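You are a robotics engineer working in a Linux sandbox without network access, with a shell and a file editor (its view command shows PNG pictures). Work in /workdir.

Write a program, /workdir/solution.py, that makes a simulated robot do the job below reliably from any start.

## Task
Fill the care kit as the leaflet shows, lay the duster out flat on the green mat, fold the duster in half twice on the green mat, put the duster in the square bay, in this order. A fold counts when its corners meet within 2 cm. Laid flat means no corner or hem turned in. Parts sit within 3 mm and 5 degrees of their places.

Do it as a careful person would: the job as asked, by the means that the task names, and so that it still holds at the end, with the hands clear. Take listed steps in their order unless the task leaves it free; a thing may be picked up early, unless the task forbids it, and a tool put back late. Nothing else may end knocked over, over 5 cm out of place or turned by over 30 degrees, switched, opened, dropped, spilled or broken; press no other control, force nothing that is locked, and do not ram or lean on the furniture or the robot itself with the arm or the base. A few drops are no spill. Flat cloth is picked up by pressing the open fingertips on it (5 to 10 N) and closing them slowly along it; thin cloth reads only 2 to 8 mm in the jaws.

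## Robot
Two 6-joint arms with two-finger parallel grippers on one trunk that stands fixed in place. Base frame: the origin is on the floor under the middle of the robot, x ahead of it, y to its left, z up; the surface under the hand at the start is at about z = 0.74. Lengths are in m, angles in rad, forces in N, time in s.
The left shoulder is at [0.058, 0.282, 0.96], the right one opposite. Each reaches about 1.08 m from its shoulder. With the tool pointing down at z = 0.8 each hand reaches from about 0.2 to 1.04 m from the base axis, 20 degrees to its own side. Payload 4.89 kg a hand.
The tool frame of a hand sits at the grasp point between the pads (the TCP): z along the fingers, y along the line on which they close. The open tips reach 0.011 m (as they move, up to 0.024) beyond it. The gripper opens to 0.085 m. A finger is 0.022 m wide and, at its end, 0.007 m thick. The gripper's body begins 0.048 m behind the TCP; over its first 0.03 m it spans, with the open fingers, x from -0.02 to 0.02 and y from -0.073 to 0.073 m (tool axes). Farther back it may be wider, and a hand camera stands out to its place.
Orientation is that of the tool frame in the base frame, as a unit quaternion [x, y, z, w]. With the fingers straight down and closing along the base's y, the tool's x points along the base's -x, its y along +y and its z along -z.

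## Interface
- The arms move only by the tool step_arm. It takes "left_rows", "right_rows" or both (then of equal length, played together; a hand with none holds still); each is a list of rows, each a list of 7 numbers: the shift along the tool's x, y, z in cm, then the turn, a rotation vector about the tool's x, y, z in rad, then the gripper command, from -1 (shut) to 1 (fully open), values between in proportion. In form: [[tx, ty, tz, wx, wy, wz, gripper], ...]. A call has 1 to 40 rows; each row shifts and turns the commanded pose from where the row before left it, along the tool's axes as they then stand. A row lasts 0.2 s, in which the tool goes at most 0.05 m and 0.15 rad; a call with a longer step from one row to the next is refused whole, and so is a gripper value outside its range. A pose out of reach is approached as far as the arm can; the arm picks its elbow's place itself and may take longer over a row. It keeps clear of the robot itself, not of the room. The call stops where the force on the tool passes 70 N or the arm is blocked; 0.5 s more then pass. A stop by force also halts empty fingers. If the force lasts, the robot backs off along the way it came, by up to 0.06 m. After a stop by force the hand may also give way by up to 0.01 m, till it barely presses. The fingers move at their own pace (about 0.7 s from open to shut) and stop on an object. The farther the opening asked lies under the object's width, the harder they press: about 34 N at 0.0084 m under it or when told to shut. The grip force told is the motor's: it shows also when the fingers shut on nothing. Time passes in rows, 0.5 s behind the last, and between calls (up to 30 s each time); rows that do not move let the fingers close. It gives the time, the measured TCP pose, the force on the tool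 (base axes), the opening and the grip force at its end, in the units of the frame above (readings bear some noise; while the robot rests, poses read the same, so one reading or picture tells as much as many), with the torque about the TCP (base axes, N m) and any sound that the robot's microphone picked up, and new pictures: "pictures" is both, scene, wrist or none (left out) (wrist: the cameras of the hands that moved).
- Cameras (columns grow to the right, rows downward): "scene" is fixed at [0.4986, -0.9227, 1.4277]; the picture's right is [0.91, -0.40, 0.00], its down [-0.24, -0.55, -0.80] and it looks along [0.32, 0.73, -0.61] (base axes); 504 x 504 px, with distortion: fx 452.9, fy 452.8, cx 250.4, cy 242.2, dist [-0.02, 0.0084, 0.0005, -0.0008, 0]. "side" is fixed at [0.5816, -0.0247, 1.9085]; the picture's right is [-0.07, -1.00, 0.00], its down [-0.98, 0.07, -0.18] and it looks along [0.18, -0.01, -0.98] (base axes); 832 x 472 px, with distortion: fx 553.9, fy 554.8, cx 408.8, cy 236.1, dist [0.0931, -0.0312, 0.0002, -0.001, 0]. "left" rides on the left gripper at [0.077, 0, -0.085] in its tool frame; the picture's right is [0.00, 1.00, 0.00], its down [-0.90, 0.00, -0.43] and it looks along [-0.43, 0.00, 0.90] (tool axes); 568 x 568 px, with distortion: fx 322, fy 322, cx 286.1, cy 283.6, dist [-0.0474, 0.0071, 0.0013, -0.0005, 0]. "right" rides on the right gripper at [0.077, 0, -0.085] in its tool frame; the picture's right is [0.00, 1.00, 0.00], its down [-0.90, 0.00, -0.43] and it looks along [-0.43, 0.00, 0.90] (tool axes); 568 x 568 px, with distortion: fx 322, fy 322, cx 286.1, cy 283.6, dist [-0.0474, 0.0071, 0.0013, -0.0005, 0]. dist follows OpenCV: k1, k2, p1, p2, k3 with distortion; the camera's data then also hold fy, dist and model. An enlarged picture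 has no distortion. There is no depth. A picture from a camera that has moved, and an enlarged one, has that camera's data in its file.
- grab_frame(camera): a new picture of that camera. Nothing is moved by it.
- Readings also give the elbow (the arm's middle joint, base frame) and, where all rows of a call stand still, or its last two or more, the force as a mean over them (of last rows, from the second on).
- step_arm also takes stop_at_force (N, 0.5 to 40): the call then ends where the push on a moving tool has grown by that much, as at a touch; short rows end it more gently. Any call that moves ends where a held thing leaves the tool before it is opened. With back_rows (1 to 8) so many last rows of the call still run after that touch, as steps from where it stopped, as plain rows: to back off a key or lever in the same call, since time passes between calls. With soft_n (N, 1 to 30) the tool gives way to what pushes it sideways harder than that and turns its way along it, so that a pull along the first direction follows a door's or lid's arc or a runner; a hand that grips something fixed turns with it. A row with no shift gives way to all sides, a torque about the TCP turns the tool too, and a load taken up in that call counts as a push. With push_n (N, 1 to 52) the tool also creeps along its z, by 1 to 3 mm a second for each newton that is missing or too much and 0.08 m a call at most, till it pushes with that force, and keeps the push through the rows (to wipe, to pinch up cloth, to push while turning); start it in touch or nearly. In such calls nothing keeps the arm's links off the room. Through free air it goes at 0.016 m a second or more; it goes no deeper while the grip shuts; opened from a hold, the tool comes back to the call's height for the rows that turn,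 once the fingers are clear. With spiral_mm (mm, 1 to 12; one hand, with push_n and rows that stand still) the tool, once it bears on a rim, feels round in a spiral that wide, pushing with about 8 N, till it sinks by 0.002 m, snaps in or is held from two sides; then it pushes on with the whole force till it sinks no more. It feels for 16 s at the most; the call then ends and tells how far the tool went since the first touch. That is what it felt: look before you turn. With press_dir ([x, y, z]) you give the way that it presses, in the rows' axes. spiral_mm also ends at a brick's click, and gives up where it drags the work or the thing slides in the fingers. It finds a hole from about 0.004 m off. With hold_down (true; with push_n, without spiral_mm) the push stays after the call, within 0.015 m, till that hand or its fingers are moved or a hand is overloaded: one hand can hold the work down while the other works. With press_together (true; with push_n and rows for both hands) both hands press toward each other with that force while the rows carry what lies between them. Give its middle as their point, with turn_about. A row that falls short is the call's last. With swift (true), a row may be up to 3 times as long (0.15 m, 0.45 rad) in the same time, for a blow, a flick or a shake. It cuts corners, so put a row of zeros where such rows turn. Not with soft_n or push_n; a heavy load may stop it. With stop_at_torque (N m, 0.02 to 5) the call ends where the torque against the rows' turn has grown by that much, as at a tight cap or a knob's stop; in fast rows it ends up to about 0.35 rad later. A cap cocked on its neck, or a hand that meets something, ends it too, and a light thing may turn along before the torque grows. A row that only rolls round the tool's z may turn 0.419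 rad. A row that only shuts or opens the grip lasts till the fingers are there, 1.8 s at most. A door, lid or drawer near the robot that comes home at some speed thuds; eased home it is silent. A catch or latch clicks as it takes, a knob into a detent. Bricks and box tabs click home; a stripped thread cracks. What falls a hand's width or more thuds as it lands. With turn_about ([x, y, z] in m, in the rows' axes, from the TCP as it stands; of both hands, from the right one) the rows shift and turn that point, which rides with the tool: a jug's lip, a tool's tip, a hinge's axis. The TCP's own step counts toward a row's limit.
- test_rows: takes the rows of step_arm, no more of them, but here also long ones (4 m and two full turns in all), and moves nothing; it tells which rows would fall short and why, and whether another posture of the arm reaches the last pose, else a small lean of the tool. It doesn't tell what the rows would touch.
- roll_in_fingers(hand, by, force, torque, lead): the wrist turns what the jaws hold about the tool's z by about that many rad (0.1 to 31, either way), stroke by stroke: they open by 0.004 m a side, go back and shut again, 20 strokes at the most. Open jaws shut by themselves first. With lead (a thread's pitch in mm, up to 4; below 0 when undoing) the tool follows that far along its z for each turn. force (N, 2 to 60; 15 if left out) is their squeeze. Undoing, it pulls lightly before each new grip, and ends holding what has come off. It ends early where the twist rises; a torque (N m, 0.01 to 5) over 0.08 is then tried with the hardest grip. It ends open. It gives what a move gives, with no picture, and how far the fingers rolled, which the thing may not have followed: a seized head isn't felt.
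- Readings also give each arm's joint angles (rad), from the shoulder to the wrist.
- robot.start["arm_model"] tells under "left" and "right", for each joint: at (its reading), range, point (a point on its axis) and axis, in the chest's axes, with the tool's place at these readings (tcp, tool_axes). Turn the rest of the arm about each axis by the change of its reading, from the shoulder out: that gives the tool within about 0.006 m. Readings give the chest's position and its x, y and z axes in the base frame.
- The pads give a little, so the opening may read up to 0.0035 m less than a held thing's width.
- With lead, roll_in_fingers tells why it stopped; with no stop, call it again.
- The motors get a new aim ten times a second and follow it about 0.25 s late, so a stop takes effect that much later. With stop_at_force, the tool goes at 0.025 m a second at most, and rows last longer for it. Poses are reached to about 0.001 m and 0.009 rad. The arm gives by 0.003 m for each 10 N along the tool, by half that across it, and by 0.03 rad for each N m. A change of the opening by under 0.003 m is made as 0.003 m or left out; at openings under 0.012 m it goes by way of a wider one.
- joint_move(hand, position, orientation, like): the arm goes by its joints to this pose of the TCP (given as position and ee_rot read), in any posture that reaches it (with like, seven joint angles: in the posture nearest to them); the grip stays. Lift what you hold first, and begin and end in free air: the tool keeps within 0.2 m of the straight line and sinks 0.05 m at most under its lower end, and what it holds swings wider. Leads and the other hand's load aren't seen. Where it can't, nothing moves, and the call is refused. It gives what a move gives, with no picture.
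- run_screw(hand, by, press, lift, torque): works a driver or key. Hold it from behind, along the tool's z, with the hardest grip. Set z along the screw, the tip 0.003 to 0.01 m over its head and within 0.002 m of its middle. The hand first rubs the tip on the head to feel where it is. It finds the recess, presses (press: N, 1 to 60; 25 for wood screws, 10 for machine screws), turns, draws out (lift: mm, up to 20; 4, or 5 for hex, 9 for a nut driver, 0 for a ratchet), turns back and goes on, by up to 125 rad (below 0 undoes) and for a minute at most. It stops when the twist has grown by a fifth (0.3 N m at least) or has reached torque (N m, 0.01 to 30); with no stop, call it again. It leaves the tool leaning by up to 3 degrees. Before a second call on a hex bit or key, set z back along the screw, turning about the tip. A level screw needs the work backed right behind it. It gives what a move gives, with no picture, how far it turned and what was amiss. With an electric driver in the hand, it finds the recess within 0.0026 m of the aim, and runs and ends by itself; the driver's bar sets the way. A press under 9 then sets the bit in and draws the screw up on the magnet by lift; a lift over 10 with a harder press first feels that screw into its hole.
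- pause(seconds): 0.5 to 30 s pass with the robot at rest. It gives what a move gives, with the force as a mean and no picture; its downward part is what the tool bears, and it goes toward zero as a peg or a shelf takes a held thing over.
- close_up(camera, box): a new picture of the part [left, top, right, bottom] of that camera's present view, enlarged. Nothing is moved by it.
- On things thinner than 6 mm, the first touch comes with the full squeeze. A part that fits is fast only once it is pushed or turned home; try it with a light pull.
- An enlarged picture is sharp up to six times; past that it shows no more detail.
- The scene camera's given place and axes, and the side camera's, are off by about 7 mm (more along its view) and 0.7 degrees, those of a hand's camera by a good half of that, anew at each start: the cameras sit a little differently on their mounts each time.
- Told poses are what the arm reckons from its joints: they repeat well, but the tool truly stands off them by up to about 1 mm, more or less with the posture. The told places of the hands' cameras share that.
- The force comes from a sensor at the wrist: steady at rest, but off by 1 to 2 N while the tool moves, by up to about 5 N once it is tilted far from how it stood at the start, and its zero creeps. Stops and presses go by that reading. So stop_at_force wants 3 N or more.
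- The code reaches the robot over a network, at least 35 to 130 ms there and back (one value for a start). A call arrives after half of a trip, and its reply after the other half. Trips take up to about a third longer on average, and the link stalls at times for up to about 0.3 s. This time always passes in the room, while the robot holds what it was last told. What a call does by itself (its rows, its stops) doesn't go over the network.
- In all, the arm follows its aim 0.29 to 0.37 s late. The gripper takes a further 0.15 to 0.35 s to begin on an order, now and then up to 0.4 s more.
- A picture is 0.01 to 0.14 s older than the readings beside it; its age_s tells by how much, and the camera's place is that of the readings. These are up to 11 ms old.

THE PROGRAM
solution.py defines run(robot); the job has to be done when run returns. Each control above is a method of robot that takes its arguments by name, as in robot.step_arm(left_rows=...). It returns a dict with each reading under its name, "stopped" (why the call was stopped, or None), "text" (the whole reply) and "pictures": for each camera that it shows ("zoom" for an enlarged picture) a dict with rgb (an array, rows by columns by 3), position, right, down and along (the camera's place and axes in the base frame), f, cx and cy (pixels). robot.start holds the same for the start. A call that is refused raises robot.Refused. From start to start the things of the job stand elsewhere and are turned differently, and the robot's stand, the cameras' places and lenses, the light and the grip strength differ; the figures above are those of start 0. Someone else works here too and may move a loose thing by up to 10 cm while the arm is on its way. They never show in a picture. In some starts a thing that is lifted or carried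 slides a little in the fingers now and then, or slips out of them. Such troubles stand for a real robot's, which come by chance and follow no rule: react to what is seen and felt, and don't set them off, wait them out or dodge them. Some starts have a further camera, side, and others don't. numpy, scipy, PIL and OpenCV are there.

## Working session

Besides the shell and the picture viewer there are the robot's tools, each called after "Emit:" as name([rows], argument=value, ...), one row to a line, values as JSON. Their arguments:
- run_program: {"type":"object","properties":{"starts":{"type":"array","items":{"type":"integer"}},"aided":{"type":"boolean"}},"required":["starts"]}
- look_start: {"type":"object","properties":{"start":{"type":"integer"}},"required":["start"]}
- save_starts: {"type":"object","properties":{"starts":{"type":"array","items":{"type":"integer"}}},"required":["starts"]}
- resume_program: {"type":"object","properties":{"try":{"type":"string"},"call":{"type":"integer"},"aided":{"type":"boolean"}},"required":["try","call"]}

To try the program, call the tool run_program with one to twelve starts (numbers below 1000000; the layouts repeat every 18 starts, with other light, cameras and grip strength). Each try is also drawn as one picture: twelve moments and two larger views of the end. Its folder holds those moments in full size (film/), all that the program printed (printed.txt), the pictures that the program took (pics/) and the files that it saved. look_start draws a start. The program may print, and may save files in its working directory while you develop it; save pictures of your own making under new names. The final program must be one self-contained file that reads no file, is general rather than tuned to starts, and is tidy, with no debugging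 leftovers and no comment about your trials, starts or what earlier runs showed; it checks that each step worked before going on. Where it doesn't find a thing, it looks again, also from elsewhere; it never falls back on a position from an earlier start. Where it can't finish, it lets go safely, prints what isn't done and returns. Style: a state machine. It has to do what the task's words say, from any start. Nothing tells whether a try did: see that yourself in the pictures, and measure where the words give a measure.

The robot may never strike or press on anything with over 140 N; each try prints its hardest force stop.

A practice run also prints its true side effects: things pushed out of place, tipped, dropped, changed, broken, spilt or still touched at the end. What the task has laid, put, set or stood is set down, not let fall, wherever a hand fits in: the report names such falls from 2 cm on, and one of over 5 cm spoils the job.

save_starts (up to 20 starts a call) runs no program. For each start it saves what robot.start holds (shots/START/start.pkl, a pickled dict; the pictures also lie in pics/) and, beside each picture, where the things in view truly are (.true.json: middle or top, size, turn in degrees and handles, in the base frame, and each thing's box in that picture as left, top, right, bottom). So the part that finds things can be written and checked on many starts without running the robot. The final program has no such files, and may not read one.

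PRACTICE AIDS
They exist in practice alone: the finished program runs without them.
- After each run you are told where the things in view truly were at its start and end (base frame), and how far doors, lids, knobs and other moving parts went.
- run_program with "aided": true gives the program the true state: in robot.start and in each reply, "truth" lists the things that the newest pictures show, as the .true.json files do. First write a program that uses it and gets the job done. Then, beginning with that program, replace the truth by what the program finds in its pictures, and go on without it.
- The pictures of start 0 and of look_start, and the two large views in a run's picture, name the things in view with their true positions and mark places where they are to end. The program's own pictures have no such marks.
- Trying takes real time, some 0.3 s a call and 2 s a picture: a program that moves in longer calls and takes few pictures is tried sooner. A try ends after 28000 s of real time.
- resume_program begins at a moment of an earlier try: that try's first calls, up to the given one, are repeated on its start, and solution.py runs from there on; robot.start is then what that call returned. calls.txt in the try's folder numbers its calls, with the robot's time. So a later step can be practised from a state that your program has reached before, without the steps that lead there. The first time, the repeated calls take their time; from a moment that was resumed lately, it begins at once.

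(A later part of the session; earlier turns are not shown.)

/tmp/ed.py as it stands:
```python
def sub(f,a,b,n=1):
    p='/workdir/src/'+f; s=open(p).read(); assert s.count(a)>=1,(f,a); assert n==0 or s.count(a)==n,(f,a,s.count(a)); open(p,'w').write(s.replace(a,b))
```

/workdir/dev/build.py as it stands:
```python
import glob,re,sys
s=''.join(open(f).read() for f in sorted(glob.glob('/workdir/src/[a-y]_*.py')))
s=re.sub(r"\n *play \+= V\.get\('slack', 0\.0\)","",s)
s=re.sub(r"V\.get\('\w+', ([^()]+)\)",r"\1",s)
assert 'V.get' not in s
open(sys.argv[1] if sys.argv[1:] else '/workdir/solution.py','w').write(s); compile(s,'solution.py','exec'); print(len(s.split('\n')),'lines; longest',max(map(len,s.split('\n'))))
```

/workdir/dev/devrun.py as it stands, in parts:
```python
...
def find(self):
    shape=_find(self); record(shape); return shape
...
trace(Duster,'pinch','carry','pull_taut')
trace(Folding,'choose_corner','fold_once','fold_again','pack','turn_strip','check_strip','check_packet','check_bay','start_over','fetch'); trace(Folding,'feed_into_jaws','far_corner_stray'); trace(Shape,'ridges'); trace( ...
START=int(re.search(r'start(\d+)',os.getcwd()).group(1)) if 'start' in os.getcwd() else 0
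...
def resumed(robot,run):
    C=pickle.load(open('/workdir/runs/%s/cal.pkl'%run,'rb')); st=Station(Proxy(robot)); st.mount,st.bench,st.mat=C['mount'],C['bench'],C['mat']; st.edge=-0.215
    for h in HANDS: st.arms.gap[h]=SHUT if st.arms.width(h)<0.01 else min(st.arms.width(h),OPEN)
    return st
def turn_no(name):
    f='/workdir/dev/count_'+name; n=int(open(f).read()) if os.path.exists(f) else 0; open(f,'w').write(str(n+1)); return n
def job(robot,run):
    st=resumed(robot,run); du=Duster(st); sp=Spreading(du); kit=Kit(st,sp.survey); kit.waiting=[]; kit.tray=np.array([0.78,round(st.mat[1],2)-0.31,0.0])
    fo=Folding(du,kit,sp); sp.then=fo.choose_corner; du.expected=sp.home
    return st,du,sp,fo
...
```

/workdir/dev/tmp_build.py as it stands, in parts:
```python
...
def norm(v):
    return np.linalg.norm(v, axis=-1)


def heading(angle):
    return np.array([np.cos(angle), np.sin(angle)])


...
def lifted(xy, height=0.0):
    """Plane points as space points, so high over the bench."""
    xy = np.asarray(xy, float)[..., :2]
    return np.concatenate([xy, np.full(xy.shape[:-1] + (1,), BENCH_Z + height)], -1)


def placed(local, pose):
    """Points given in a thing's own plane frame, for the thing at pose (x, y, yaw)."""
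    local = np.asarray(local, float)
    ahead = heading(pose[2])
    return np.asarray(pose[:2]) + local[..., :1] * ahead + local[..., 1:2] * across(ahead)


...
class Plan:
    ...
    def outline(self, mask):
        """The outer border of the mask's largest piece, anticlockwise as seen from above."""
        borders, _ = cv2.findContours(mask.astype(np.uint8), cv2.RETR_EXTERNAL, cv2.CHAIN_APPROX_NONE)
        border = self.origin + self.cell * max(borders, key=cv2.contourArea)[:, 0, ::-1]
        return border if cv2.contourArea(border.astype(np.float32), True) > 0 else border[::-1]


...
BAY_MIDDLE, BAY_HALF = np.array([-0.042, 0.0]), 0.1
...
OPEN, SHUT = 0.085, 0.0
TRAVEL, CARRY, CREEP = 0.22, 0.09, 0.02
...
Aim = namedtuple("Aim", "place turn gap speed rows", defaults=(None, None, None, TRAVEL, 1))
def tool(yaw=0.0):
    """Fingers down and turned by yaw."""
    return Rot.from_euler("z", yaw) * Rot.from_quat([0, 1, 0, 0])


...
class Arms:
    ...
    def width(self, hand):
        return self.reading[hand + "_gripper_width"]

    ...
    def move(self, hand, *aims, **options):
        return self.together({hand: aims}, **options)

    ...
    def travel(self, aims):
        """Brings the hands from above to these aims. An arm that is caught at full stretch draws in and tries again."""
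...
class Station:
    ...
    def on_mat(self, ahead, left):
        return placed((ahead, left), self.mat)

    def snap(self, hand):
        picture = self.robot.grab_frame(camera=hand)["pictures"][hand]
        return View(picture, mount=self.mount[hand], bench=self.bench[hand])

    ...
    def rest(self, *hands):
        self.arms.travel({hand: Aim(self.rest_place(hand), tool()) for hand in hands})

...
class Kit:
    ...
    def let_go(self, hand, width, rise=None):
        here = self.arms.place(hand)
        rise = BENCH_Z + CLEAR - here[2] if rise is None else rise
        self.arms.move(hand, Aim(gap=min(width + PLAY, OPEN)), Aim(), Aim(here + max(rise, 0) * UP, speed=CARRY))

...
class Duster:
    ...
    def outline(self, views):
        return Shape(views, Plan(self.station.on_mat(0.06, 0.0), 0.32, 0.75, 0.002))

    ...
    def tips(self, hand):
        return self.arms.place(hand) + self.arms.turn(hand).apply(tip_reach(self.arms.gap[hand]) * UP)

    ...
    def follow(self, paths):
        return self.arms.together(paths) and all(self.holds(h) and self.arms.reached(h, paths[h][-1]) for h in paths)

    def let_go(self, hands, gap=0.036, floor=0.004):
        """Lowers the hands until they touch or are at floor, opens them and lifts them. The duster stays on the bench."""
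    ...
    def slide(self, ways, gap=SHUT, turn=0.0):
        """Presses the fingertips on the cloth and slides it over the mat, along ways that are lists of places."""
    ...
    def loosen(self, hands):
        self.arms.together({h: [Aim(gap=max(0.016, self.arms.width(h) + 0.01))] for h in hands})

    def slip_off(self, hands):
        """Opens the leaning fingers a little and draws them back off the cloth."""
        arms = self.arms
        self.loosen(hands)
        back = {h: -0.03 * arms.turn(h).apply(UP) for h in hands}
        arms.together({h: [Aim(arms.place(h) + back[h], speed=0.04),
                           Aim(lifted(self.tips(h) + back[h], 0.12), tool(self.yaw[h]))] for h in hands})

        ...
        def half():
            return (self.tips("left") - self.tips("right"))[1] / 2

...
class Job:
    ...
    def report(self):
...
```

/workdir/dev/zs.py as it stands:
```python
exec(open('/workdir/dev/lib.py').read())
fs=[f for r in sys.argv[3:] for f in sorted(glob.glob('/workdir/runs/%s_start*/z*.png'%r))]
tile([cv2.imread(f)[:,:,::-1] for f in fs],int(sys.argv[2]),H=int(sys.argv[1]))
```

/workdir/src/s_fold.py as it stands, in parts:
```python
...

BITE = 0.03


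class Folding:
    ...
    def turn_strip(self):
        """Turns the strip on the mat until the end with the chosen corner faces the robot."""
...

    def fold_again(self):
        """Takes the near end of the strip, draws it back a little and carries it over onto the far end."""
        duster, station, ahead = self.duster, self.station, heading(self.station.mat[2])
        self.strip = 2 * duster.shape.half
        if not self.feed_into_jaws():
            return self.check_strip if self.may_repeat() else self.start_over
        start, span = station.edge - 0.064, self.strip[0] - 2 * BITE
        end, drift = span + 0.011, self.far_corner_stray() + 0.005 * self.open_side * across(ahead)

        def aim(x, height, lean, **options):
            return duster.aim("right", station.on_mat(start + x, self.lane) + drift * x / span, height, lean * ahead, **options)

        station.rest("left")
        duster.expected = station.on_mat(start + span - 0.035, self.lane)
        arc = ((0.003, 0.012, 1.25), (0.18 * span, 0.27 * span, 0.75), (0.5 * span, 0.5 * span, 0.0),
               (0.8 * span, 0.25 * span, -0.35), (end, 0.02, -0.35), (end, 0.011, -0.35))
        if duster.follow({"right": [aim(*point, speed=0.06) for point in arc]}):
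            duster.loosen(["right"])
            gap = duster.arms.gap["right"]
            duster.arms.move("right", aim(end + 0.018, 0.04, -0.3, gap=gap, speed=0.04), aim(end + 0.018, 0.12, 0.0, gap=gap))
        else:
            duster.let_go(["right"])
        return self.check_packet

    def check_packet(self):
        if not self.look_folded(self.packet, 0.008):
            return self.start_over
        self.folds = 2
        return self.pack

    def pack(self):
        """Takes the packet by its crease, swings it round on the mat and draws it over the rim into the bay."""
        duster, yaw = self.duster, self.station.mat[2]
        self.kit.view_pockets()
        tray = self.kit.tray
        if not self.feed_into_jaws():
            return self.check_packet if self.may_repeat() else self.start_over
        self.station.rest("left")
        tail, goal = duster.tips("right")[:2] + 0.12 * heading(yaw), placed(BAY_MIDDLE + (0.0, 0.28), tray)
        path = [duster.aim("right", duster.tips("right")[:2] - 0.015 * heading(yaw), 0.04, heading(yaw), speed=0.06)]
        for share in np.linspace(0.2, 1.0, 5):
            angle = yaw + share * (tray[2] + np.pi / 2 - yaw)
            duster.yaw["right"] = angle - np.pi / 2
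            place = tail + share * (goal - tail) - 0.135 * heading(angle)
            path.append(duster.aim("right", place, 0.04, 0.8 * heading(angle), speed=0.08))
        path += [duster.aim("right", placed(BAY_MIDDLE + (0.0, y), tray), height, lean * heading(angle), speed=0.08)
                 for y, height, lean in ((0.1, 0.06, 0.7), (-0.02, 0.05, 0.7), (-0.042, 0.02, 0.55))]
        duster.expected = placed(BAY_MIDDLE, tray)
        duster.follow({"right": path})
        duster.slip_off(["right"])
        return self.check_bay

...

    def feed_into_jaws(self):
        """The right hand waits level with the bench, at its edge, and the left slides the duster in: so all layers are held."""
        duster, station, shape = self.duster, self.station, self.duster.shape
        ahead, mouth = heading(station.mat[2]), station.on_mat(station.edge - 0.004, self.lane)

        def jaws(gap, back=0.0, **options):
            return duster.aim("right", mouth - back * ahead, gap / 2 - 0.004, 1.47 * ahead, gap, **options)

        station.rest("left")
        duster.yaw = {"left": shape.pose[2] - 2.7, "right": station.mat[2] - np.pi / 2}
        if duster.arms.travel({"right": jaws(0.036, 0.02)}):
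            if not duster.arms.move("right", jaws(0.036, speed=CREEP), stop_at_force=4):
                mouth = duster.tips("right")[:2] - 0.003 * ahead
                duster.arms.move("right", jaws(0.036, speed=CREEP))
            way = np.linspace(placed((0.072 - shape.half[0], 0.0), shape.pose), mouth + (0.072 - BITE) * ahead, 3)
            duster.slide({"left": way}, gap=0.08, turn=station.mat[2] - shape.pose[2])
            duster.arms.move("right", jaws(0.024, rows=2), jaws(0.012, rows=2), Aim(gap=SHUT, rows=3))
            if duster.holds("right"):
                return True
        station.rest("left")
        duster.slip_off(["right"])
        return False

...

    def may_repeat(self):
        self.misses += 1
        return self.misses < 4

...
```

```bash
cd /workdir; python3 dev/zs.py 480 3 071; grep -h " r\[" runs/071*/log.txt | cut -c1-200; grep TEXT runs/071*/log.txt
```

```text
   #2 t=755/9 travel<look<look_at<find  r[0.7075, -0.1299, 1.0718] F[-0.2, -0.5, -0.3] w85.3 
   #4 t=759/14 travel<rest<turn_strip  r[0.6221, -0.5109, 0.9808] F[-0.1, 0.0, -0.1] w85.3 
   #10 t=778/53 travel<look<look_at<find  r[0.7638, -0.1002, 1.0686] F[-0.5, -0.6, -0.3] w85.3 
   #12 t=783/60 travel<feed  r[0.5462, -0.0819, 0.8967] F[-5.3, 0.2, 1.6] w36.0 
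   #13 t=784/61 travel<feed  r[0.5406, -0.085, 0.9002] F[-4.9, -0.7, 1.6] w36.0 
   #14 t=790/68 travel<feed  r[0.5222, -0.0804, 0.8785] F[-5.5, -0.4, 1.8] w36.0 
   #15 t=791/70 feed {'stop_at_force': 4} r[0.5239, -0.0786, 0.8749] F[-5.3, -0.1, 1.7] w36.0 
   #21 t=811/119 feed  r[0.541, -0.079, 0.7561] F[-4.7, 0.1, 2.2] w36.0 
   #23 t=814/126 feed  r[0.542, -0.0784, 0.7533] F[-5.0, -0.5, 1.7] w24.1 
   #26 t=816/133 feed  r[0.541, -0.079, 0.7561] F[-4.4, -0.2, 1.2] w36.0 
   #31 t=829/168 travel<feed  r[0.5343, -0.0789, 0.8756] F[-0.3, -0.3, 0.6] w44.7 
   #32 t=830/169 travel<feed  r[0.4933, -0.1078, 0.8947] F[0.2, -0.3, 0.2] w44.7 
   #33 t=835/173 travel<feed  r[0.5274, -0.0782, 0.7764] F[-4.6, -0.5, 1.6] w44.7 
   #34 t=838/177 feed {'stop_at_force': 4} r[0.5482, -0.08, 0.7427] F[-4.6, -0.3, 2.5] w44.7 
   #40 t=849/210 feed  r[0.5395, -0.0788, 0.7608] F[-4.5, -0.2, 1.5] w44.7 
   #42 t=850/216 feed  r[0.5385, -0.0792, 0.7557] F[-4.5, -0.1, 1.6] w24.1 
   #45 t=853/225 feed  r[0.5391, -0.0787, 0.7567] F[-4.6, 0.0, 1.5] w36.0 
   #50 t=868/267 travel<feed  r[0.5294, -0.0788, 0.8351] F[-4.7, -0.2, 1.9] w36.0 
   #51 t=869/268 travel<feed  r[0.523, -0.0826, 0.8398] F[-4.7, 0.3, 1.5] w36.0 
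   #52 t=876/274 travel<feed  r[0.5274, -0.0785, 0.7756] F[-4.9, 0.1, 2.2] w36.0 
   #53 t=878/277 feed {'stop_at_force': 4} r[0.5462, -0.0799, 0.7547] F[-4.5, -0.2, 1.6] w36.0 
   #59 t=890/318 feed  r[0.5369, -0.0789, 0.7557] F[-4.2, -0.2, 1.4] w36.0 
   #61 t=891/324 feed  r[0.5369, -0.0788, 0.7557] F[-4.6, -0.7, 1.4] w24.1 
   #64 t=893/332 feed  r[0.5369, -0.0788, 0.7546] F[-4.0, -0.4, 2.0] w36.0 
   TEXT right hand out of reach, approached as far as the arm can: row 20 (row 20: joint 4 at its end (1 is at the shoulder); short by 0.004 m and 0.052 rad)
   TEXT right hand out of reach, approached as far as the arm can: row 1 (row 1: joint 4 at its end (1 is at the shoulder); short by 0.019 m and 0.0 rad)
   TEXT right hand out of reach, approached as far as the arm can: row 26 (row 26: joint 4 at its end (1 is at the shoulder); short by 0.002 m and 0.14 rad)
   TEXT right hand out of reach, approached as far as the arm can: row 2 (row 2: joint 4 at its end (1 is at the shoulder); short by 0.005 m and 0.017 rad)
   TEXT right hand out of reach, approached as far as the arm can: row 2 (row 2: joint 4 at its end (1 is at the shoulder); short by 0.004 m and 0.017 rad)
   TEXT right hand out of reach, approached as far as the arm can: row 15 (row 15: the arm would meet the other arm; short by 0.0 m and 0.052 rad)
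   TEXT right hand out of reach, approached as far as the arm can: row 18 (row 18: joint 4 at its end (1 is at the shoulder); short by 0.034 m and 0.0 rad)
   TEXT right hand out of reach, approached as far as the arm can: row 2 (row 2: joint 4 at its end (1 is at the shoulder); short by 0.006 m and 0.017 rad)
   TEXT right hand out of reach, approached as far as the arm can: row 29 (row 29: joint 4 at its end (1 is at the shoulder); short by 0.041 m and 0.017 rad)
   TEXT right hand out of reach, approached as far as the arm can: row 1 (row 1: joint 4 at its end (1 is at the shoulder); short by 0.019 m and 0.017 rad)
   TEXT right hand out of reach, approached as far as the arm can: row 28 (row 28: joint 4 at its end (1 is at the shoulder); short by 0.021 m and 0.017 rad)
   TEXT right hand out of reach, approached as far as the arm can: row 1 (row 1: joint 4 at its end (1 is at the shoulder); short by 0.005 m and 0.017 rad)
```

View /workdir/dev/m.png

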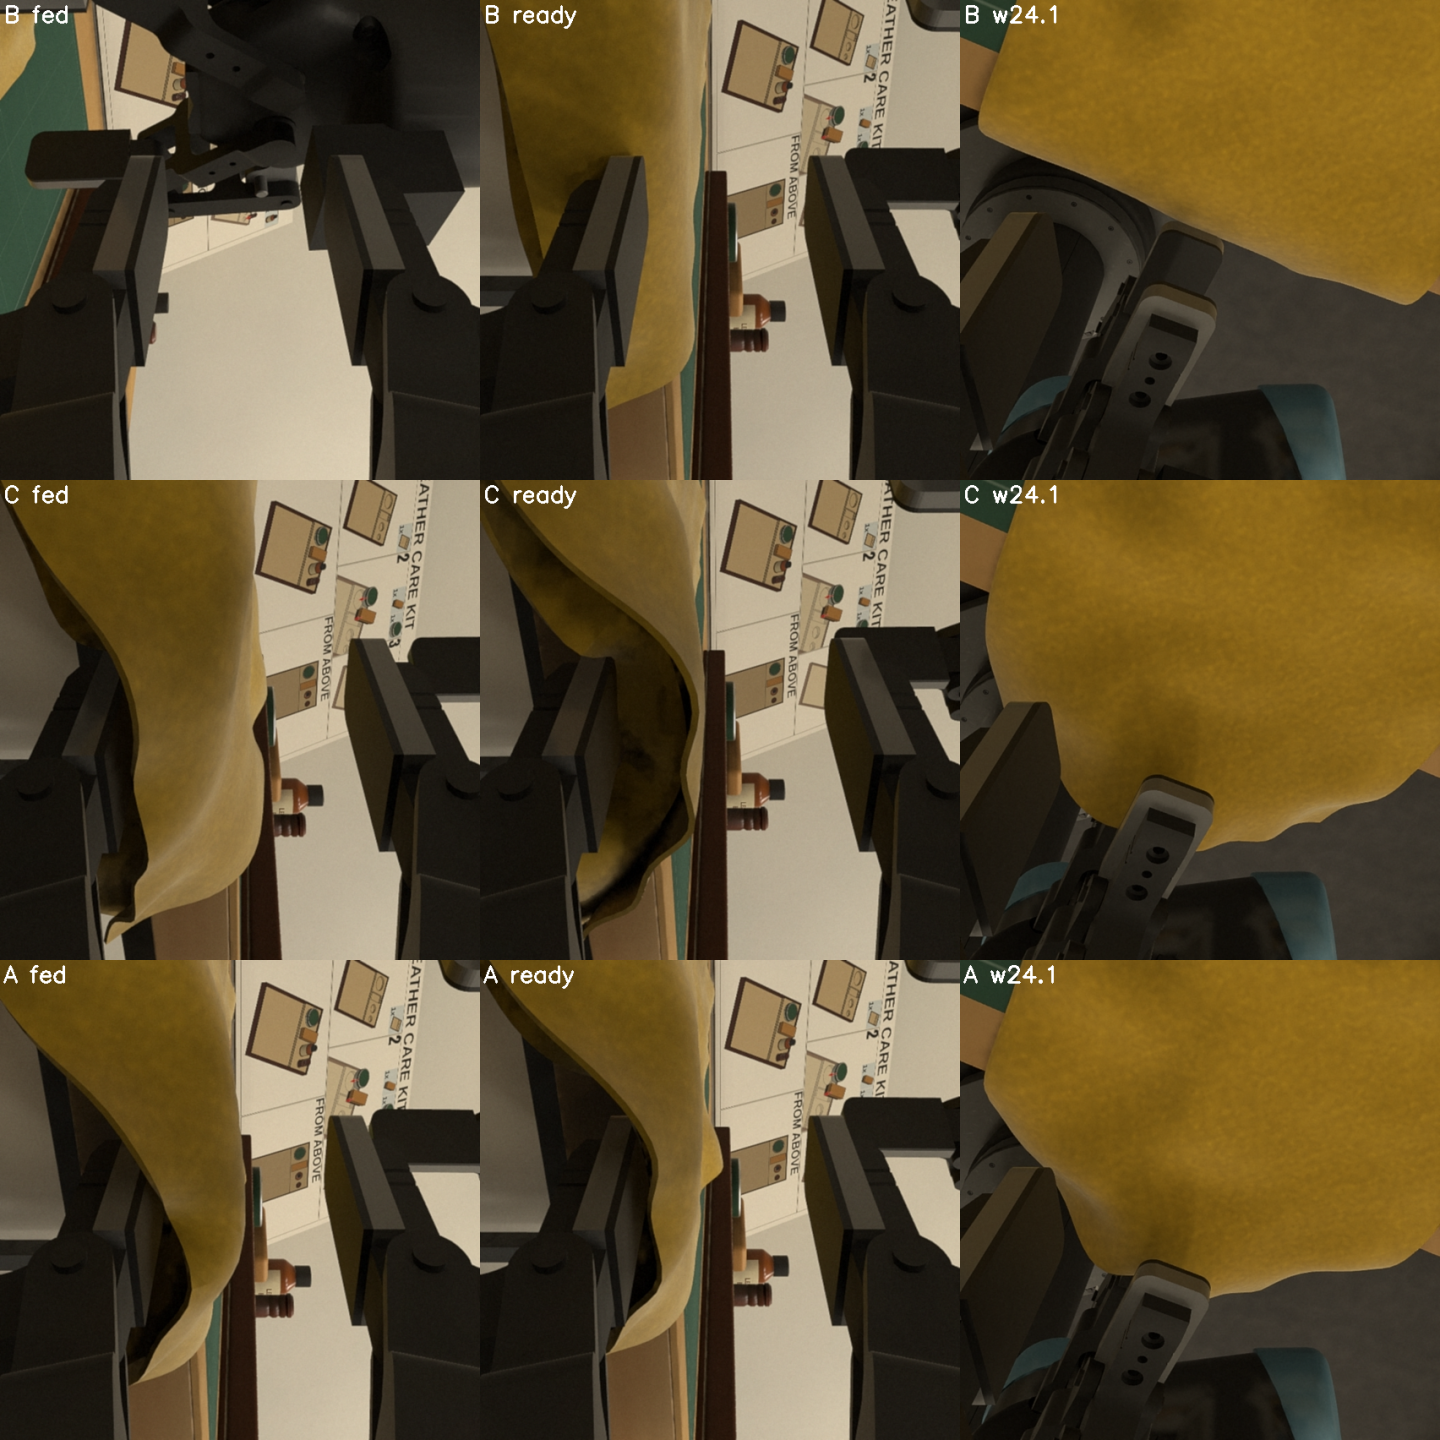

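```bash
cd /workdir; cat > /tmp/e2.py <<'EOF'
exec(open('/tmp/ed.py').read())
f='s_fold.py'
s=open('/workdir/src/'+f).read()
a=s.index('    def fold_again(self):'); b=s.index('    def check_packet(self):')
s=s[:a]+'''    def fold_again(self):
        """Takes the near end of the strip, draws it back a little and carries it over onto the far end."""
        duster, station, ahead = self.duster, self.station, heading(self.station.mat[2])
        self.strip = 2 * duster.shape.half
        if not self.feed_into_jaws(0.006):
            return self.check_strip if self.may_repeat() else self.start_over
        length, stray = self.measure_held_strip()
        start, span = station.edge - 0.072, 2 * length - self.strip[0]
        end, drift = span + 0.011, stray + 0.005 * self.open_side

        def aim(x, height, lean, **options):
            return duster.aim("right", station.on_mat(start + x, self.lane + drift * x / span), height, lean * ahead, **options)

        station.rest("left")
        duster.expected = station.on_mat(start + span - 0.035, self.lane)
        arc = ((0.003, 0.012, 1.25), (0.18 * span, 0.27 * span, 0.75), (0.5 * span, 0.5 * span, 0.0),
               (0.8 * span, 0.25 * span, -0.35), (end, 0.02, -0.35), (end, 0.011, -0.35))
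        if duster.follow({"right": [aim(*point, speed=0.06) for point in arc]}):
            duster.loosen(["right"])
            gap = duster.arms.gap["right"]
            duster.arms.move("right", aim(end + 0.018, 0.04, -0.3, gap=gap, speed=0.04), aim(end + 0.018, 0.12, 0.0, gap=gap))
        else:
            duster.let_go(["right"])
        return self.check_packet

'''+s[b:]
a=s.index('    def feed_into_jaws(self):'); b=s.index('    def may_repeat(self):')
s=s[:a]+'''    def feed_into_jaws(self, thickness):
        """The right hand waits level with the bench, at its edge, and the left slides the duster in: so all layers are held.

        The cloth arches on the lower pad, so the jaws draw back as they shut; once more if they hold over that thickness.
        """
        duster, station, shape, arms = self.duster, self.station, self.duster.shape, self.duster.arms
        ahead, mouth = heading(station.mat[2]), station.on_mat(station.edge - 0.004, self.lane)

        def jaws(gap, back=0.0, speed=CREEP, rows=1):
            return duster.aim("right", mouth - back * ahead, gap / 2 - 0.004, 1.47 * ahead, gap, speed=speed, rows=rows)

        station.rest("left")
        duster.yaw = {"left": shape.pose[2] - 2.7, "right": station.mat[2] - np.pi / 2}
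        if arms.travel({"right": jaws(0.036, 0.02)}):
            if not arms.move("right", jaws(0.036), stop_at_force=4):
                mouth = duster.tips("right")[:2] - 0.003 * ahead
                arms.move("right", jaws(0.036))
            way = np.linspace(placed((0.072 - shape.half[0], 0.0), shape.pose), mouth + (0.072 - FEED) * ahead, 3)
            duster.slide({"left": way}, gap=0.08, turn=station.mat[2] - shape.pose[2])
            for back in (0.008, 0.014):
                arms.move("right", jaws(0.024, back, rows=3), jaws(0.012, back, rows=2))
                arms.move("right", Aim(gap=SHUT, rows=3))
                if arms.width("right") < thickness:
                    break
            if duster.follow({"right": [jaws(SHUT, back + 0.008)]}):
                return True
        station.rest("left")
        duster.slip_off(["right"])
        return False

    def measure_held_strip(self):
        """How far the strip reaches out of the jaws, and how far its far end has strayed to the left."""
        station, held = self.station, np.append(self.duster.tips("right")[:2], self.station.mat[2])
        meant = np.array([self.strip[0] - FEED + 0.008, self.open_side * self.strip[1] / 2])
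        station.arms.travel({"left": Aim(lifted(placed(meant - (0.12, 0.0), held), 0.22), tool(), OPEN)})
        shape = self.duster.outline([station.snap("left")])
        corners = [placed(tip.xy - held[:2], (0, 0, -held[2])) for tip in shape.tips if tip.flat] if shape.found else []
        corner = next((corner for corner in corners if norm(corner - meant) < 0.02), meant)
        return corner[0], corner[1] - meant[1]

'''+s[b:]
open('/workdir/src/'+f,'w').write(s)
sub(f,'BITE = 0.03\n','FEED = 0.032\n')
sub(f,'        if not self.feed_into_jaws():\n            return self.check_packet','        if not self.feed_into_jaws(0.009):\n            return self.check_packet')
sub(f,'(-0.042, 0.02, 0.55)','(-0.046, 0.02, 0.55)')
sub(f,'''        tail, goal = duster.tips("right")[:2] + 0.12 * heading(yaw), placed(BAY_MIDDLE + (0.0, 0.28), tray)
        path = [duster.aim("right", duster.tips("right")[:2] - 0.015 * heading(yaw), 0.04, heading(yaw), speed=0.06)]''','''        tail, goal = duster.tips("right")[:2] + 0.13 * heading(yaw), placed(BAY_MIDDLE + (0.0, 0.28), tray)
        path = [duster.aim("right", duster.tips("right")[:2] - 0.005 * heading(yaw), 0.04, heading(yaw), speed=0.06)]''')
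sub('../dev/devrun.py',"'far_corner_stray'","'measure_held_strip'")
EOF
python3 /tmp/e2.py; cat > dev/exp.py <<'EOF'
exec(open('/workdir/dev/f2.py').read())
WATCH={'cloth'}
def run(robot):
    k=turn_no('f3')
    st,du,sp,fo=job(robot,'060_start106'); du.expected=st.on_mat(-0.08,0.0); du.find()
    fo.open_side=(-1.0,1.0)[k%2]; fo.turn_strip(); fo.fold_again(); report(fo,'mat'); fo.pack(); report(fo,'bay')
EOF
rm -f dev/count_f3; python3 dev/build.py dev/tmp_build.py
```

```text
1966 lines; longest 140
```

Emit:
resume_program(try="060_start106", call=326, aided=true)

```text
start 106: the program ran to its end; ended at 893 s after 54 calls; force stops 0; side effects: none; picture: runs/072_start106/film.png
truly, at the start (base frame, m): wax tin middle [0.688, 0.094, 0.753], turned -40.0 degrees; horsehair brush middle [0.665, 0.326, 0.756], turned -100.0 degrees; balm bottle middle [0.746, 0.391, 0.779], turned -36.0 degrees; edge slicker middle [0.801, 0.233, 0.771], turned -13.0 degrees; duster middle [0.927, 0.148, 0.759], its own corners [[0.879, 0.251, 0.741], [0.914, 0.148, 0.741], [1.045, 0.085, 0.747], [0.855, 0.149, 0.741]], 25% lying open; green mat top [0.79, -0.11, 0.74], turned -90.0 degrees; square bay top [0.738, -0.42, 0.745], turned -90.0 degrees; door lever middle [0.389, 0.672, 1.021], turned to -0.0 degrees (shut 0.0, open 40.0); care kit tray middle [0.78, -0.42, 0.751], turned -90.0 degrees
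truly, at the end (base frame, m): wax tin middle [0.884, -0.353, 0.758], turned -42.0 degrees; horsehair brush middle [0.883, -0.409, 0.761], turned -90.0 degrees; balm bottle middle [0.883, -0.455, 0.784], turned -36.0 degrees; edge slicker middle [0.883, -0.497, 0.776], turned -11.0 degrees; duster middle [0.74, -0.418, 0.749], its own corners [[0.811, -0.347, 0.749], [0.806, -0.35, 0.746], [0.803, -0.348, 0.747], [0.753, -0.397, 0.748]], 26% lying open; green mat top [0.79, -0.11, 0.74], turned -90.0 degrees; square bay top [0.738, -0.419, 0.745], turned -90.0 degrees; care kit tray middle [0.78, -0.419, 0.751], turned -90.0 degrees; door lever middle [0.389, 0.672, 1.021], turned to -0.0 degrees (shut 0.0, open 40.0)
truly, parts that move: door lever turns from 0 (shut) to 40 (open) degrees: -0 at the start, -0 to -0 on the way, -0 at the end
RESULT mat 3D 76 xy 76 [[8.0, -3.0, 3.0], [0.0, 0.0, 0.0], [2.0, 3.0, 1.0], [-41.0, 55.0, 2.0]] [153. 151.]
RESULT bay 3D 77 xy 77 [[5.0, 3.0, 8.0], [0.0, 0.0, 5.0], [-3.0, 2.0, 6.0], [-53.0, -47.0, 7.0]] [155. 152.]
```

```bash
cd /workdir; python3 dev/zs.py 480 3 072; sed -n '13,$p' runs/072*/log.txt | cut -c1-200
```

```text
SHAPE 1  area 0.497 open 0.52 top 0.748 box [0.7625, -0.079, 0.0021] [298.0, 147.0] flaw 2 cuts [5, 5, 4, 5] D [294, 295, 5, 5, 297, 292] corners [[0.616, -0.149, 0.741], [0.91, -0.151, 0.741], [0.913
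turn_strip() -> fold_again
   #12 t=780/49 travel<rest<feed_into_jaws  l[0.6194, 0.2903, 0.9803] F[-0.9, 0.1, 0.3] w80.3 
   #13 t=786/52 travel<feed_into_jaws<fold_again  r[0.5255, -0.0807, 0.7574] F[-4.3, 0.0, 1.6] w36.0 
   #14 t=788/53 feed_into_jaws<fold_again {'stop_at_force': 4} r[0.5459, -0.0802, 0.7566] F[-4.2, -0.2, 1.4] w36.0 
   #15 t=793/57 travel<slide<feed_into_jaws  l[0.6849, -0.0797, 0.7809] F[-0.7, 0.3, 0.9] w80.3 
   #16 t=795/60 slide<feed_into_jaws<fold_again {'stop_at_force': 3} l[0.6858, -0.0792, 0.7549] F[-0.7, 0.8, 3.0] w80.9 
   #17 t=798/67 slide<feed_into_jaws<fold_again {'push_n': 4} l[0.6094, -0.0792, 0.7548] F[0.5, 0.2, 3.8] w80.9 
   #18 t=800/72 slide<feed_into_jaws<fold_again  l[0.6102, -0.0794, 0.8129] F[-0.5, 0.6, 0.0] w80.3 
   #19 t=802/78 feed_into_jaws<fold_again  r[0.5372, -0.0797, 0.7438] F[-4.1, -0.2, 2.2] w13.6 
   #20 t=803/82 feed_into_jaws<fold_again  r[0.5372, -0.0797, 0.7437] F[-3.8, -0.2, 2.3] w11.9 
   #21 t=805/87 feed_into_jaws<fold_again  r[0.5318, -0.0801, 0.7447] F[-4.1, -0.2, 1.3] w11.9 
   #22 t=811/101 feed_into_jaws<fold_again  r[0.5318, -0.0801, 0.7446] F[-4.0, 0.0, 1.8] w3.2 
   #23 t=812/106 follow<feed_into_jaws<fold_again  r[0.5231, -0.0804, 0.7393] F[-3.8, -0.3, 1.5] w3.2 
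feed_into_jaws(0.006) -> True
   #24 t=818/118 travel<measure_held_strip<fold_again  l[0.7023, -0.154, 0.9592] F[-0.4, 0.7, 0.4] w85.3 
   #25 pic left [[0.544, -0.146, 0.721], [0.836, -0.152, 0.741], [0.838, -0.149, 0.742], [0.544, -0.149, 0.727]] 0.52 0.748
measure_held_strip() -> (0.2922,0.002601)
   #26 t=822/133 travel<rest<fold_again  l[0.6219, 0.2895, 0.9794] F[-0.4, 0.1, 0.3] w85.3 
   #27 t=831/182 follow<fold_again  r[0.7984, -0.0848, 0.7902] F[-1.5, -0.5, 1.0] w3.2 
   #28 t=832/189 follow<fold_again  r[0.8075, -0.0842, 0.7749] F[-1.4, -0.1, 1.5] w3.2 
   #29 t=833/197 loosen<fold_again  r[0.8075, -0.0842, 0.7748] F[-1.4, 0.0, 1.1] w15.9 
   #30 t=836/203 fold_again  r[0.8161, -0.0829, 0.8849] F[-0.5, -0.5, 0.5] w15.9 
fold_again() -> check_packet
   #31 t=839/207 travel<look<look_at<find  r[0.7537, -0.0988, 1.0698] F[-0.3, -0.2, 0.2] w85.3 
   #32 pic right [[0.804, -0.152, 0.744], [0.796, -0.149, 0.741], [0.798, -0.146, 0.742], [0.755, -0.094, 0.743]] 0.27 0.759
SHAPE 2  area 0.262 open 0.27 top 0.759 box [0.7349, -0.0793, -0.011] [153.0, 151.0] flaw 2 cuts [3, 6, 8, 3] D [9, 67, 76, 4, 9, 69] corners [[0.804, -0.152, 0.744], [0.796, -0.149, 0.741], [0.798, -
RESULT mat [[0.804, -0.152, 0.744], [0.796, -0.149, 0.741], [0.798, -0.146, 0.742], [0.755, -0.094, 0.743]]
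   #33 pic right [[0.804, -0.152, 0.744], [0.796, -0.149, 0.741], [0.798, -0.146, 0.742], [0.755, -0.094, 0.743]] 0.27 0.759
ZOOM mat [[0.804, -0.152, 0.744], [0.796, -0.149, 0.741], [0.798, -0.146, 0.742], [0.755, -0.094, 0.743]]
   #35 t=843/217 travel<look<view_pockets<pack  r[0.8854, -0.4349, 0.8833] F[0.0, -0.6, 0.2] w85.3 
   #36 pic right [[0.804, -0.152, 0.744], [0.796, -0.149, 0.741], [0.798, -0.146, 0.742], [0.755, -0.094, 0.743]] 0.27 0.759
fit_tray(V,[0.78, -0.42, 0.0],()) -> [0.7795, -0.4182, 0.0041]
   #37 t=845/220 travel<rest<feed_into_jaws  l[0.6205, 0.2901, 0.9797] F[-0.4, 0.1, 0.2] w85.3 
   #38 t=850/226 travel<feed_into_jaws<pack  r[0.5244, -0.0817, 0.7589] F[-4.3, -0.4, 1.6] w36.5 
   #39 t=852/229 feed_into_jaws<pack {'stop_at_force': 4} r[0.5456, -0.0797, 0.7564] F[-3.6, 0.4, 1.3] w36.5 
   #40 t=858/236 travel<slide<feed_into_jaws  l[0.7309, -0.0786, 0.783] F[-0.1, 0.2, 0.6] w80.3 
   #41 t=860/243 slide<feed_into_jaws<pack {'stop_at_force': 3} l[0.7308, -0.0797, 0.7575] F[-0.6, 0.8, 1.8] w80.3 STOP stopped in row 8 (left hand): the force on the tool changed by as much as was as
   #42 t=865/267 slide<feed_into_jaws<pack {'push_n': 4} l[0.61, -0.0791, 0.7568] F[1.1, 0.1, 3.4] w80.9 
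   #43 t=866/275 slide<feed_into_jaws<pack  l[0.6093, -0.0799, 0.8153] F[-0.3, 0.4, 0.0] w80.3 
   #44 t=868/285 feed_into_jaws<pack  r[0.5373, -0.08, 0.7441] F[-3.9, 0.2, 1.7] w12.5 
   #45 t=870/299 feed_into_jaws<pack  r[0.5373, -0.08, 0.744] F[-3.7, -0.1, 1.9] w4.3 
   #46 t=872/307 follow<feed_into_jaws<pack  r[0.5296, -0.0798, 0.7387] F[-3.7, -0.1, 1.4] w4.3 
feed_into_jaws(0.009) -> True
   #47 t=877/345 travel<rest<pack  l[0.6185, 0.29, 0.981] F[-0.3, 0.1, 0.4] w80.3 
   #48 t=886/421 follow<pack  r[0.7392, -0.4766, 0.7816] F[-2.4, 0.0, 1.9] w4.3 
   #49 t=887/426 loosen<slip_off<pack  r[0.7394, -0.4767, 0.7814] F[-2.2, -0.1, 1.4] w16.5 
   #50 t=890/434 slip_off<pack  r[0.7395, -0.4795, 0.8591] F[-0.2, -0.6, 0.2] w16.5 
pack() -> check_bay
   #51 t=892/436 travel<look<look_at<find  r[0.7383, -0.4377, 1.0711] F[-0.7, -0.9, 0.1] w85.3 
   #52 pic right [[0.811, -0.347, 0.749], [0.806, -0.35, 0.746], [0.803, -0.348, 0.747], [0.753, -0.397, 0.748]] 0.26 0.764
SHAPE 3  area 0.265 open 0.26 top 0.764 box [0.7388, -0.4154, -0.0062] [155.0, 152.0] flaw 6 cuts [2, 3, 3, 11] D [7, 70, 77, 4, 8, 71] corners [[0.811, -0.347, 0.749], [0.806, -0.35, 0.746], [0.803, 
RESULT bay [[0.811, -0.347, 0.749], [0.806, -0.35, 0.746], [0.803, -0.348, 0.747], [0.753, -0.397, 0.748]]
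   #53 pic right [[0.811, -0.347, 0.749], [0.806, -0.35, 0.746], [0.803, -0.348, 0.747], [0.753, -0.397, 0.748]] 0.26 0.764
ZOOM bay [[0.811, -0.347, 0.749], [0.806, -0.35, 0.746], [0.803, -0.348, 0.747], [0.753, -0.397, 0.748]]
```

View /workdir/dev/m.png

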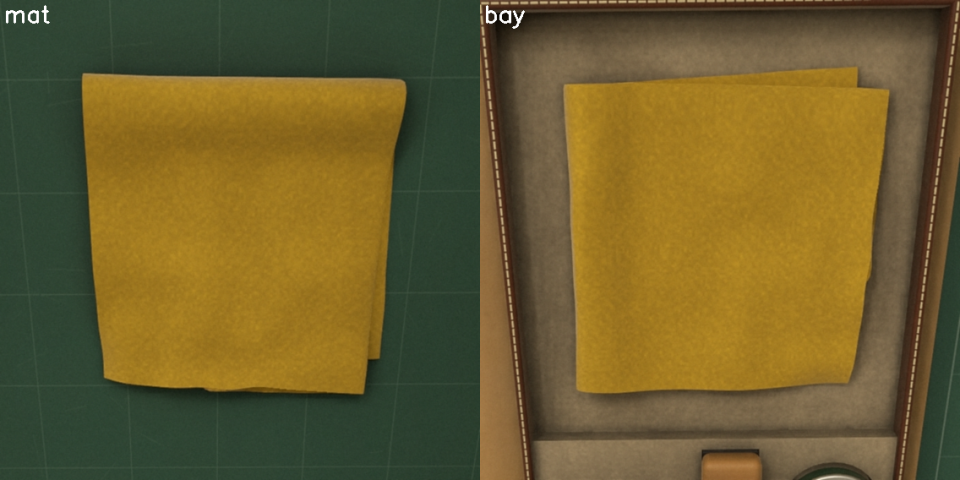

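```bash
cd /workdir; for d in runs/060_* runs/061_*; do echo $d $(grep -h "fit_bench_edge" $d/log.txt | sed 's/.*-> //') $(grep -h "fit_mat" $d/log.txt | tail -1| sed 's/.*-> //' | cut -c1-30) $(grep -h "feed_into_jaws<fold_again.* r\[" $d/log.txt | grep -v travel | head -2 | sed 's/.* r\[/[/; s/F.*w/w/'); done; grep -n "turn_strip" -A12 dev/bak61/s_fold.py | grep -n "way\|slide"; ls dev/bak61
```

```text
runs/060_start100 -0.211 -0.2085 ([0.7883, -0.1098, 0.0035],[-0 [0.5319, -0.0794, 0.7569] w36.5 [0.5521, -0.0813, 0.7565] w36.5
runs/060_start101 -0.2115 -0.212 ([0.7896, -0.11, -0.0011],[-0. [0.5314, -0.0798, 0.7561] w36.3 [0.5497, -0.0796, 0.756] w36.3
runs/060_start102 -0.213 -0.2125 ([0.7907, -0.059, 0.0],[-0.002 [0.5309, -0.0292, 0.7559] w35.8 [0.5503, -0.0304, 0.7566] w35.8
runs/060_start103 -0.2125 -0.212 ([0.7899, -0.1091, -0.001],[0. [0.531, -0.0795, 0.7558] w36.5 [0.5503, -0.0792, 0.7564] w36.5
runs/060_start104 -0.212 -0.2115 ([0.7892, -0.0097, 0.0011],[-0 [0.5308, -0.0304, 0.7562] w36.3 [0.5499, -0.0304, 0.7558] w36.3
runs/060_start105 -0.212 -0.213 ([0.7908, -0.1093, -0.0045],[- [0.5306, -0.0784, 0.757] w36.0 [0.5505, -0.0787, 0.7567] w36.0
runs/060_start106 -0.211 -0.211 ([0.7888, -0.1101, -0.0004],[- [0.5285, -0.082, 0.7577] w36.0 [0.5505, -0.0794, 0.7571] w36.0
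runs/060_start107 -0.2115 -0.211 ([0.7912, 0.0898, 0.0016],[-0. [0.5325, 0.019, 0.7567] w35.9 [0.5518, 0.0201, 0.7568] w35.9
runs/060_start96 -0.213 -0.2105 ([0.7888, 0.0397, 0.0051],[0.0
runs/060_start97 -0.21 -0.21 ([0.7886, -0.0112, -0.0001],[0 [0.5295, -0.0303, 0.7576] w36.0 [0.5518, -0.0293, 0.757] w36.0
runs/060_start98 -0.21 -0.2115 ([0.7905, -0.1109, -0.003],[0.
runs/060_start99 -0.214 -0.211 ([0.7908, 0.04, 0.003],[-0.000 [0.5324, -0.0329, 0.7567] w36.4 [0.5524, -0.0305, 0.7557] w36.4
runs/061_start108 -0.2115 -0.212 ([0.7918, -0.1103, -0.0024],[-
runs/061_start109 -0.21 -0.209 ([0.789, -0.0113, 0.0003],[0.0 [0.5518, -0.0516, 0.7564] w35.7 [0.5515, -0.0521, 0.7445] w2.8
runs/061_start110 -0.21 -0.21 ([0.7888, -0.0096, 0.0021],[0.
runs/061_start111 -0.212 -0.21 ([0.7887, 0.0391, 0.0001],[0.0 [0.5508, -0.0539, 0.756] w36.3 [0.551, -0.0538, 0.7445] w9.6
runs/061_start112 -0.2105 -0.211 ([0.7892, -0.1092, 0.0006],[-0
runs/061_start113 -0.2115 -0.2105 ([0.7902, -0.1115, -0.004],[0. [0.5518, -0.0622, 0.7566] w36.5 [0.5518, -0.0623, 0.744] w2.6
runs/061_start114 -0.21 -0.208 ([0.7891, 0.0407, 0.0048],[-0.
runs/061_start115 -0.212 -0.211 ([0.7909, -0.0103, 0.0014],[-0 [0.5521, -0.053, 0.7568] w35.6 [0.5514, -0.0526, 0.7442] w2.4
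runs/061_start116 -0.2125 -0.2105 ([0.7902, -0.1097, 0.0042],[0.
runs/061_start117 -0.211 -0.209 ([0.7887, 0.0384, 0.0008],[0.0 [0.5521, -0.0548, 0.7563] w36.4 [0.5512, -0.0545, 0.7442] w2.4
runs/061_start118 -0.2155 -0.211 ([0.7906, -0.109, -0.0002],[-0
runs/061_start119 -0.2125 -0.21 ([0.789, -0.1087, 0.0017],[0.0 [0.551, -0.0599, 0.7569] w36.3 [0.5507, -0.0619, 0.7441] w2.2
10:64-        duster.slide({"left": np.linspace(shape.pose[:2], duster.expected, 4)}, gap=0.08,
a_head.py
b_view.py
c_parts.py
d_tray.py
e_shape.py
m_arms.py
n_station.py
p_kit.py
q_cloth.py
r_spread.py
s_fold.py
y_run.py
```

```bash
cd /workdir; cat > /tmp/e3.py <<'EOF'
exec(open('/tmp/ed.py').read())
f='s_fold.py'
sub(f,'''        if not self.feed_into_jaws(0.006):
            return self.check_strip if self.may_repeat() else self.start_over
        length, stray = self.measure_held_strip()
        start, span = station.edge - 0.072, 2 * length - self.strip[0]
        end, drift = span + 0.011, stray + 0.005 * self.open_side
''','''        bite, stray = self.measure_hold() if self.feed_into_jaws() else (0.0, 0.0)
        station.rest("left")
        if bite < FEED / 2:
            duster.slip_off(["right"])
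            return self.check_strip if self.may_repeat() else self.start_over
        start, span = station.edge - 0.066, self.strip[0] - 2 * bite
        end, drift = span + 0.011, stray + 0.005 * self.open_side
''')
sub(f,'''        station.rest("left")
        duster.expected = station.on_mat(start + span''','''        duster.expected = station.on_mat(start + span''')
sub(f,'''        if not self.feed_into_jaws(0.009):
            return self.check_packet if self.may_repeat() else self.start_over
        self.station.rest("left")
''','''        held = self.feed_into_jaws()
        self.station.rest("left")
        if not held:
            duster.slip_off(["right"])
            return self.check_packet if self.may_repeat() else self.start_over
''')
sub(f,'(-0.046, 0.02, 0.55)','(-0.043, 0.02, 0.55)')
sub(f,'''duster.tips("right")[:2] + 0.13 * heading(yaw)''','''duster.tips("right")[:2] + 0.125 * heading(yaw)''')
sub(f,'''duster.tips("right")[:2] - 0.005 * heading(yaw)''','''duster.tips("right")[:2] - 0.01 * heading(yaw)''')
s=open('/workdir/src/'+f).read()
a=s.index('    def feed_into_jaws(self'); b=s.index('    def may_repeat(self):')
s=s[:a]+'''    def feed_into_jaws(self):
        """The right hand waits level with the bench, at its edge, and the left slides the duster in: so all layers are held."""
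        duster, station, shape, arms = self.duster, self.station, self.duster.shape, self.duster.arms
        ahead, mouth = heading(station.mat[2]), station.on_mat(station.edge - 0.002, self.lane)

        def jaws(gap, back=0.0, rows=1):
            height = max(gap / 2 - 0.0035, 0.002)
            return duster.aim("right", mouth - back * ahead, height, 1.47 * ahead, gap, speed=CREEP, rows=rows)

        station.rest("left")
        duster.yaw = {"left": shape.pose[2] - 2.7, "right": station.mat[2] - np.pi / 2}
        if not arms.travel({"right": jaws(0.036, 0.02)}):
            return False
        if not arms.move("right", jaws(0.036), stop_at_force=4):
            mouth = duster.tips("right")[:2] - 0.002 * ahead
        arms.move("right", jaws(0.036))
        way = np.linspace(placed((0.072 - shape.half[0], 0.0), shape.pose), mouth + (0.072 - FEED) * ahead, 3)
        duster.slide({"left": way}, gap=0.08, turn=station.mat[2] - shape.pose[2])
        arms.move("right", jaws(0.024, 0.001, rows=2), jaws(0.012, 0.002, rows=2))
        arms.move("right", Aim(gap=SHUT, rows=3))
        return duster.follow({"right": [jaws(SHUT, 0.01)]})

    def measure_hold(self):
        """How deep the strip is in the jaws, and how far it has strayed to the left, both told by its open far corner."""
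        station, held = self.station, np.append(self.duster.tips("right")[:2], self.station.mat[2])
        meant = np.array([self.strip[0] - FEED + 0.002, self.open_side * self.strip[1] / 2])
        station.arms.travel({"left": Aim(lifted(placed(meant - (0.12, 0.0), held), 0.22), tool(), OPEN)})
        shape = self.duster.outline([station.snap("left")])
        corners = [placed(tip.xy - held[:2], (0, 0, -held[2])) for tip in shape.tips if tip.flat] if shape.found else []
        corner = next((corner for corner in corners if norm(corner - meant) < 0.035), meant)
        return self.strip[0] - corner[0], corner[1] - meant[1]

'''+s[b:]
open('/workdir/src/'+f,'w').write(s)
sub('../dev/devrun.py',"'measure_held_strip'","'measure_hold'")
sub('../dev/devrun.py',"st.edge=-0.215","st.edge=0.578-st.mat[0]")
EOF
python3 /tmp/e3.py; rm -f dev/count_f3; python3 dev/build.py dev/tmp_build.py
```

```text
1961 lines; longest 140
```

Emit:
resume_program(try="060_start106", call=326, aided=true)

```text
start 106: the program ran to its end; ended at 886 s after 53 calls; force stops 0; side effects: none; picture: runs/073_start106/film.png
truly, at the start (base frame, m): wax tin middle [0.688, 0.094, 0.753], turned -40.0 degrees; horsehair brush middle [0.665, 0.326, 0.756], turned -100.0 degrees; balm bottle middle [0.746, 0.391, 0.779], turned -36.0 degrees; edge slicker middle [0.801, 0.233, 0.771], turned -13.0 degrees; duster middle [0.927, 0.148, 0.759], its own corners [[0.879, 0.251, 0.741], [0.914, 0.148, 0.741], [1.045, 0.085, 0.747], [0.855, 0.149, 0.741]], 25% lying open; green mat top [0.79, -0.11, 0.74], turned -90.0 degrees; square bay top [0.738, -0.42, 0.745], turned -90.0 degrees; door lever middle [0.389, 0.672, 1.021], turned to -0.0 degrees (shut 0.0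, open 40.0); care kit tray middle [0.78, -0.42, 0.751], turned -90.0 degrees
truly, at the end (base frame, m): wax tin middle [0.884, -0.353, 0.758], turned -42.0 degrees; horsehair brush middle [0.883, -0.409, 0.761], turned -90.0 degrees; balm bottle middle [0.883, -0.455, 0.784], turned -36.0 degrees; edge slicker middle [0.883, -0.497, 0.776], turned -11.0 degrees; duster middle [0.737, -0.42, 0.749], its own corners [[0.803, -0.338, 0.752], [0.798, -0.357, 0.746], [0.795, -0.353, 0.748], [0.801, -0.334, 0.746]], 28% lying open; green mat top [0.79, -0.11, 0.74], turned -90.0 degrees; square bay top [0.738, -0.419, 0.745], turned -90.0 degrees; care kit tray middle [0.78, -0.419, 0.751], turned -90.0 degrees; door lever middle [0.389, 0.672, 1.021], turned to -0.0 degrees (shut 0.0, open 40.0)
truly, parts that move: door lever turns from 0 (shut) to 40 (open) degrees: -0 at the start, -0 to -0 on the way, -0 at the end
RESULT mat 3D 18 xy 16 [[0.0, 0.0, 8.0], [-16.0, 3.0, 1.0], [-14.0, 6.0, 2.0], [0.0, 0.0, 0.0]] [158. 152.]
RESULT bay 3D 23 xy 23 [[5.0, 19.0, 11.0], [0.0, 0.0, 5.0], [-3.0, 4.0, 7.0], [3.0, 23.0, 5.0]] [154. 162.]
```

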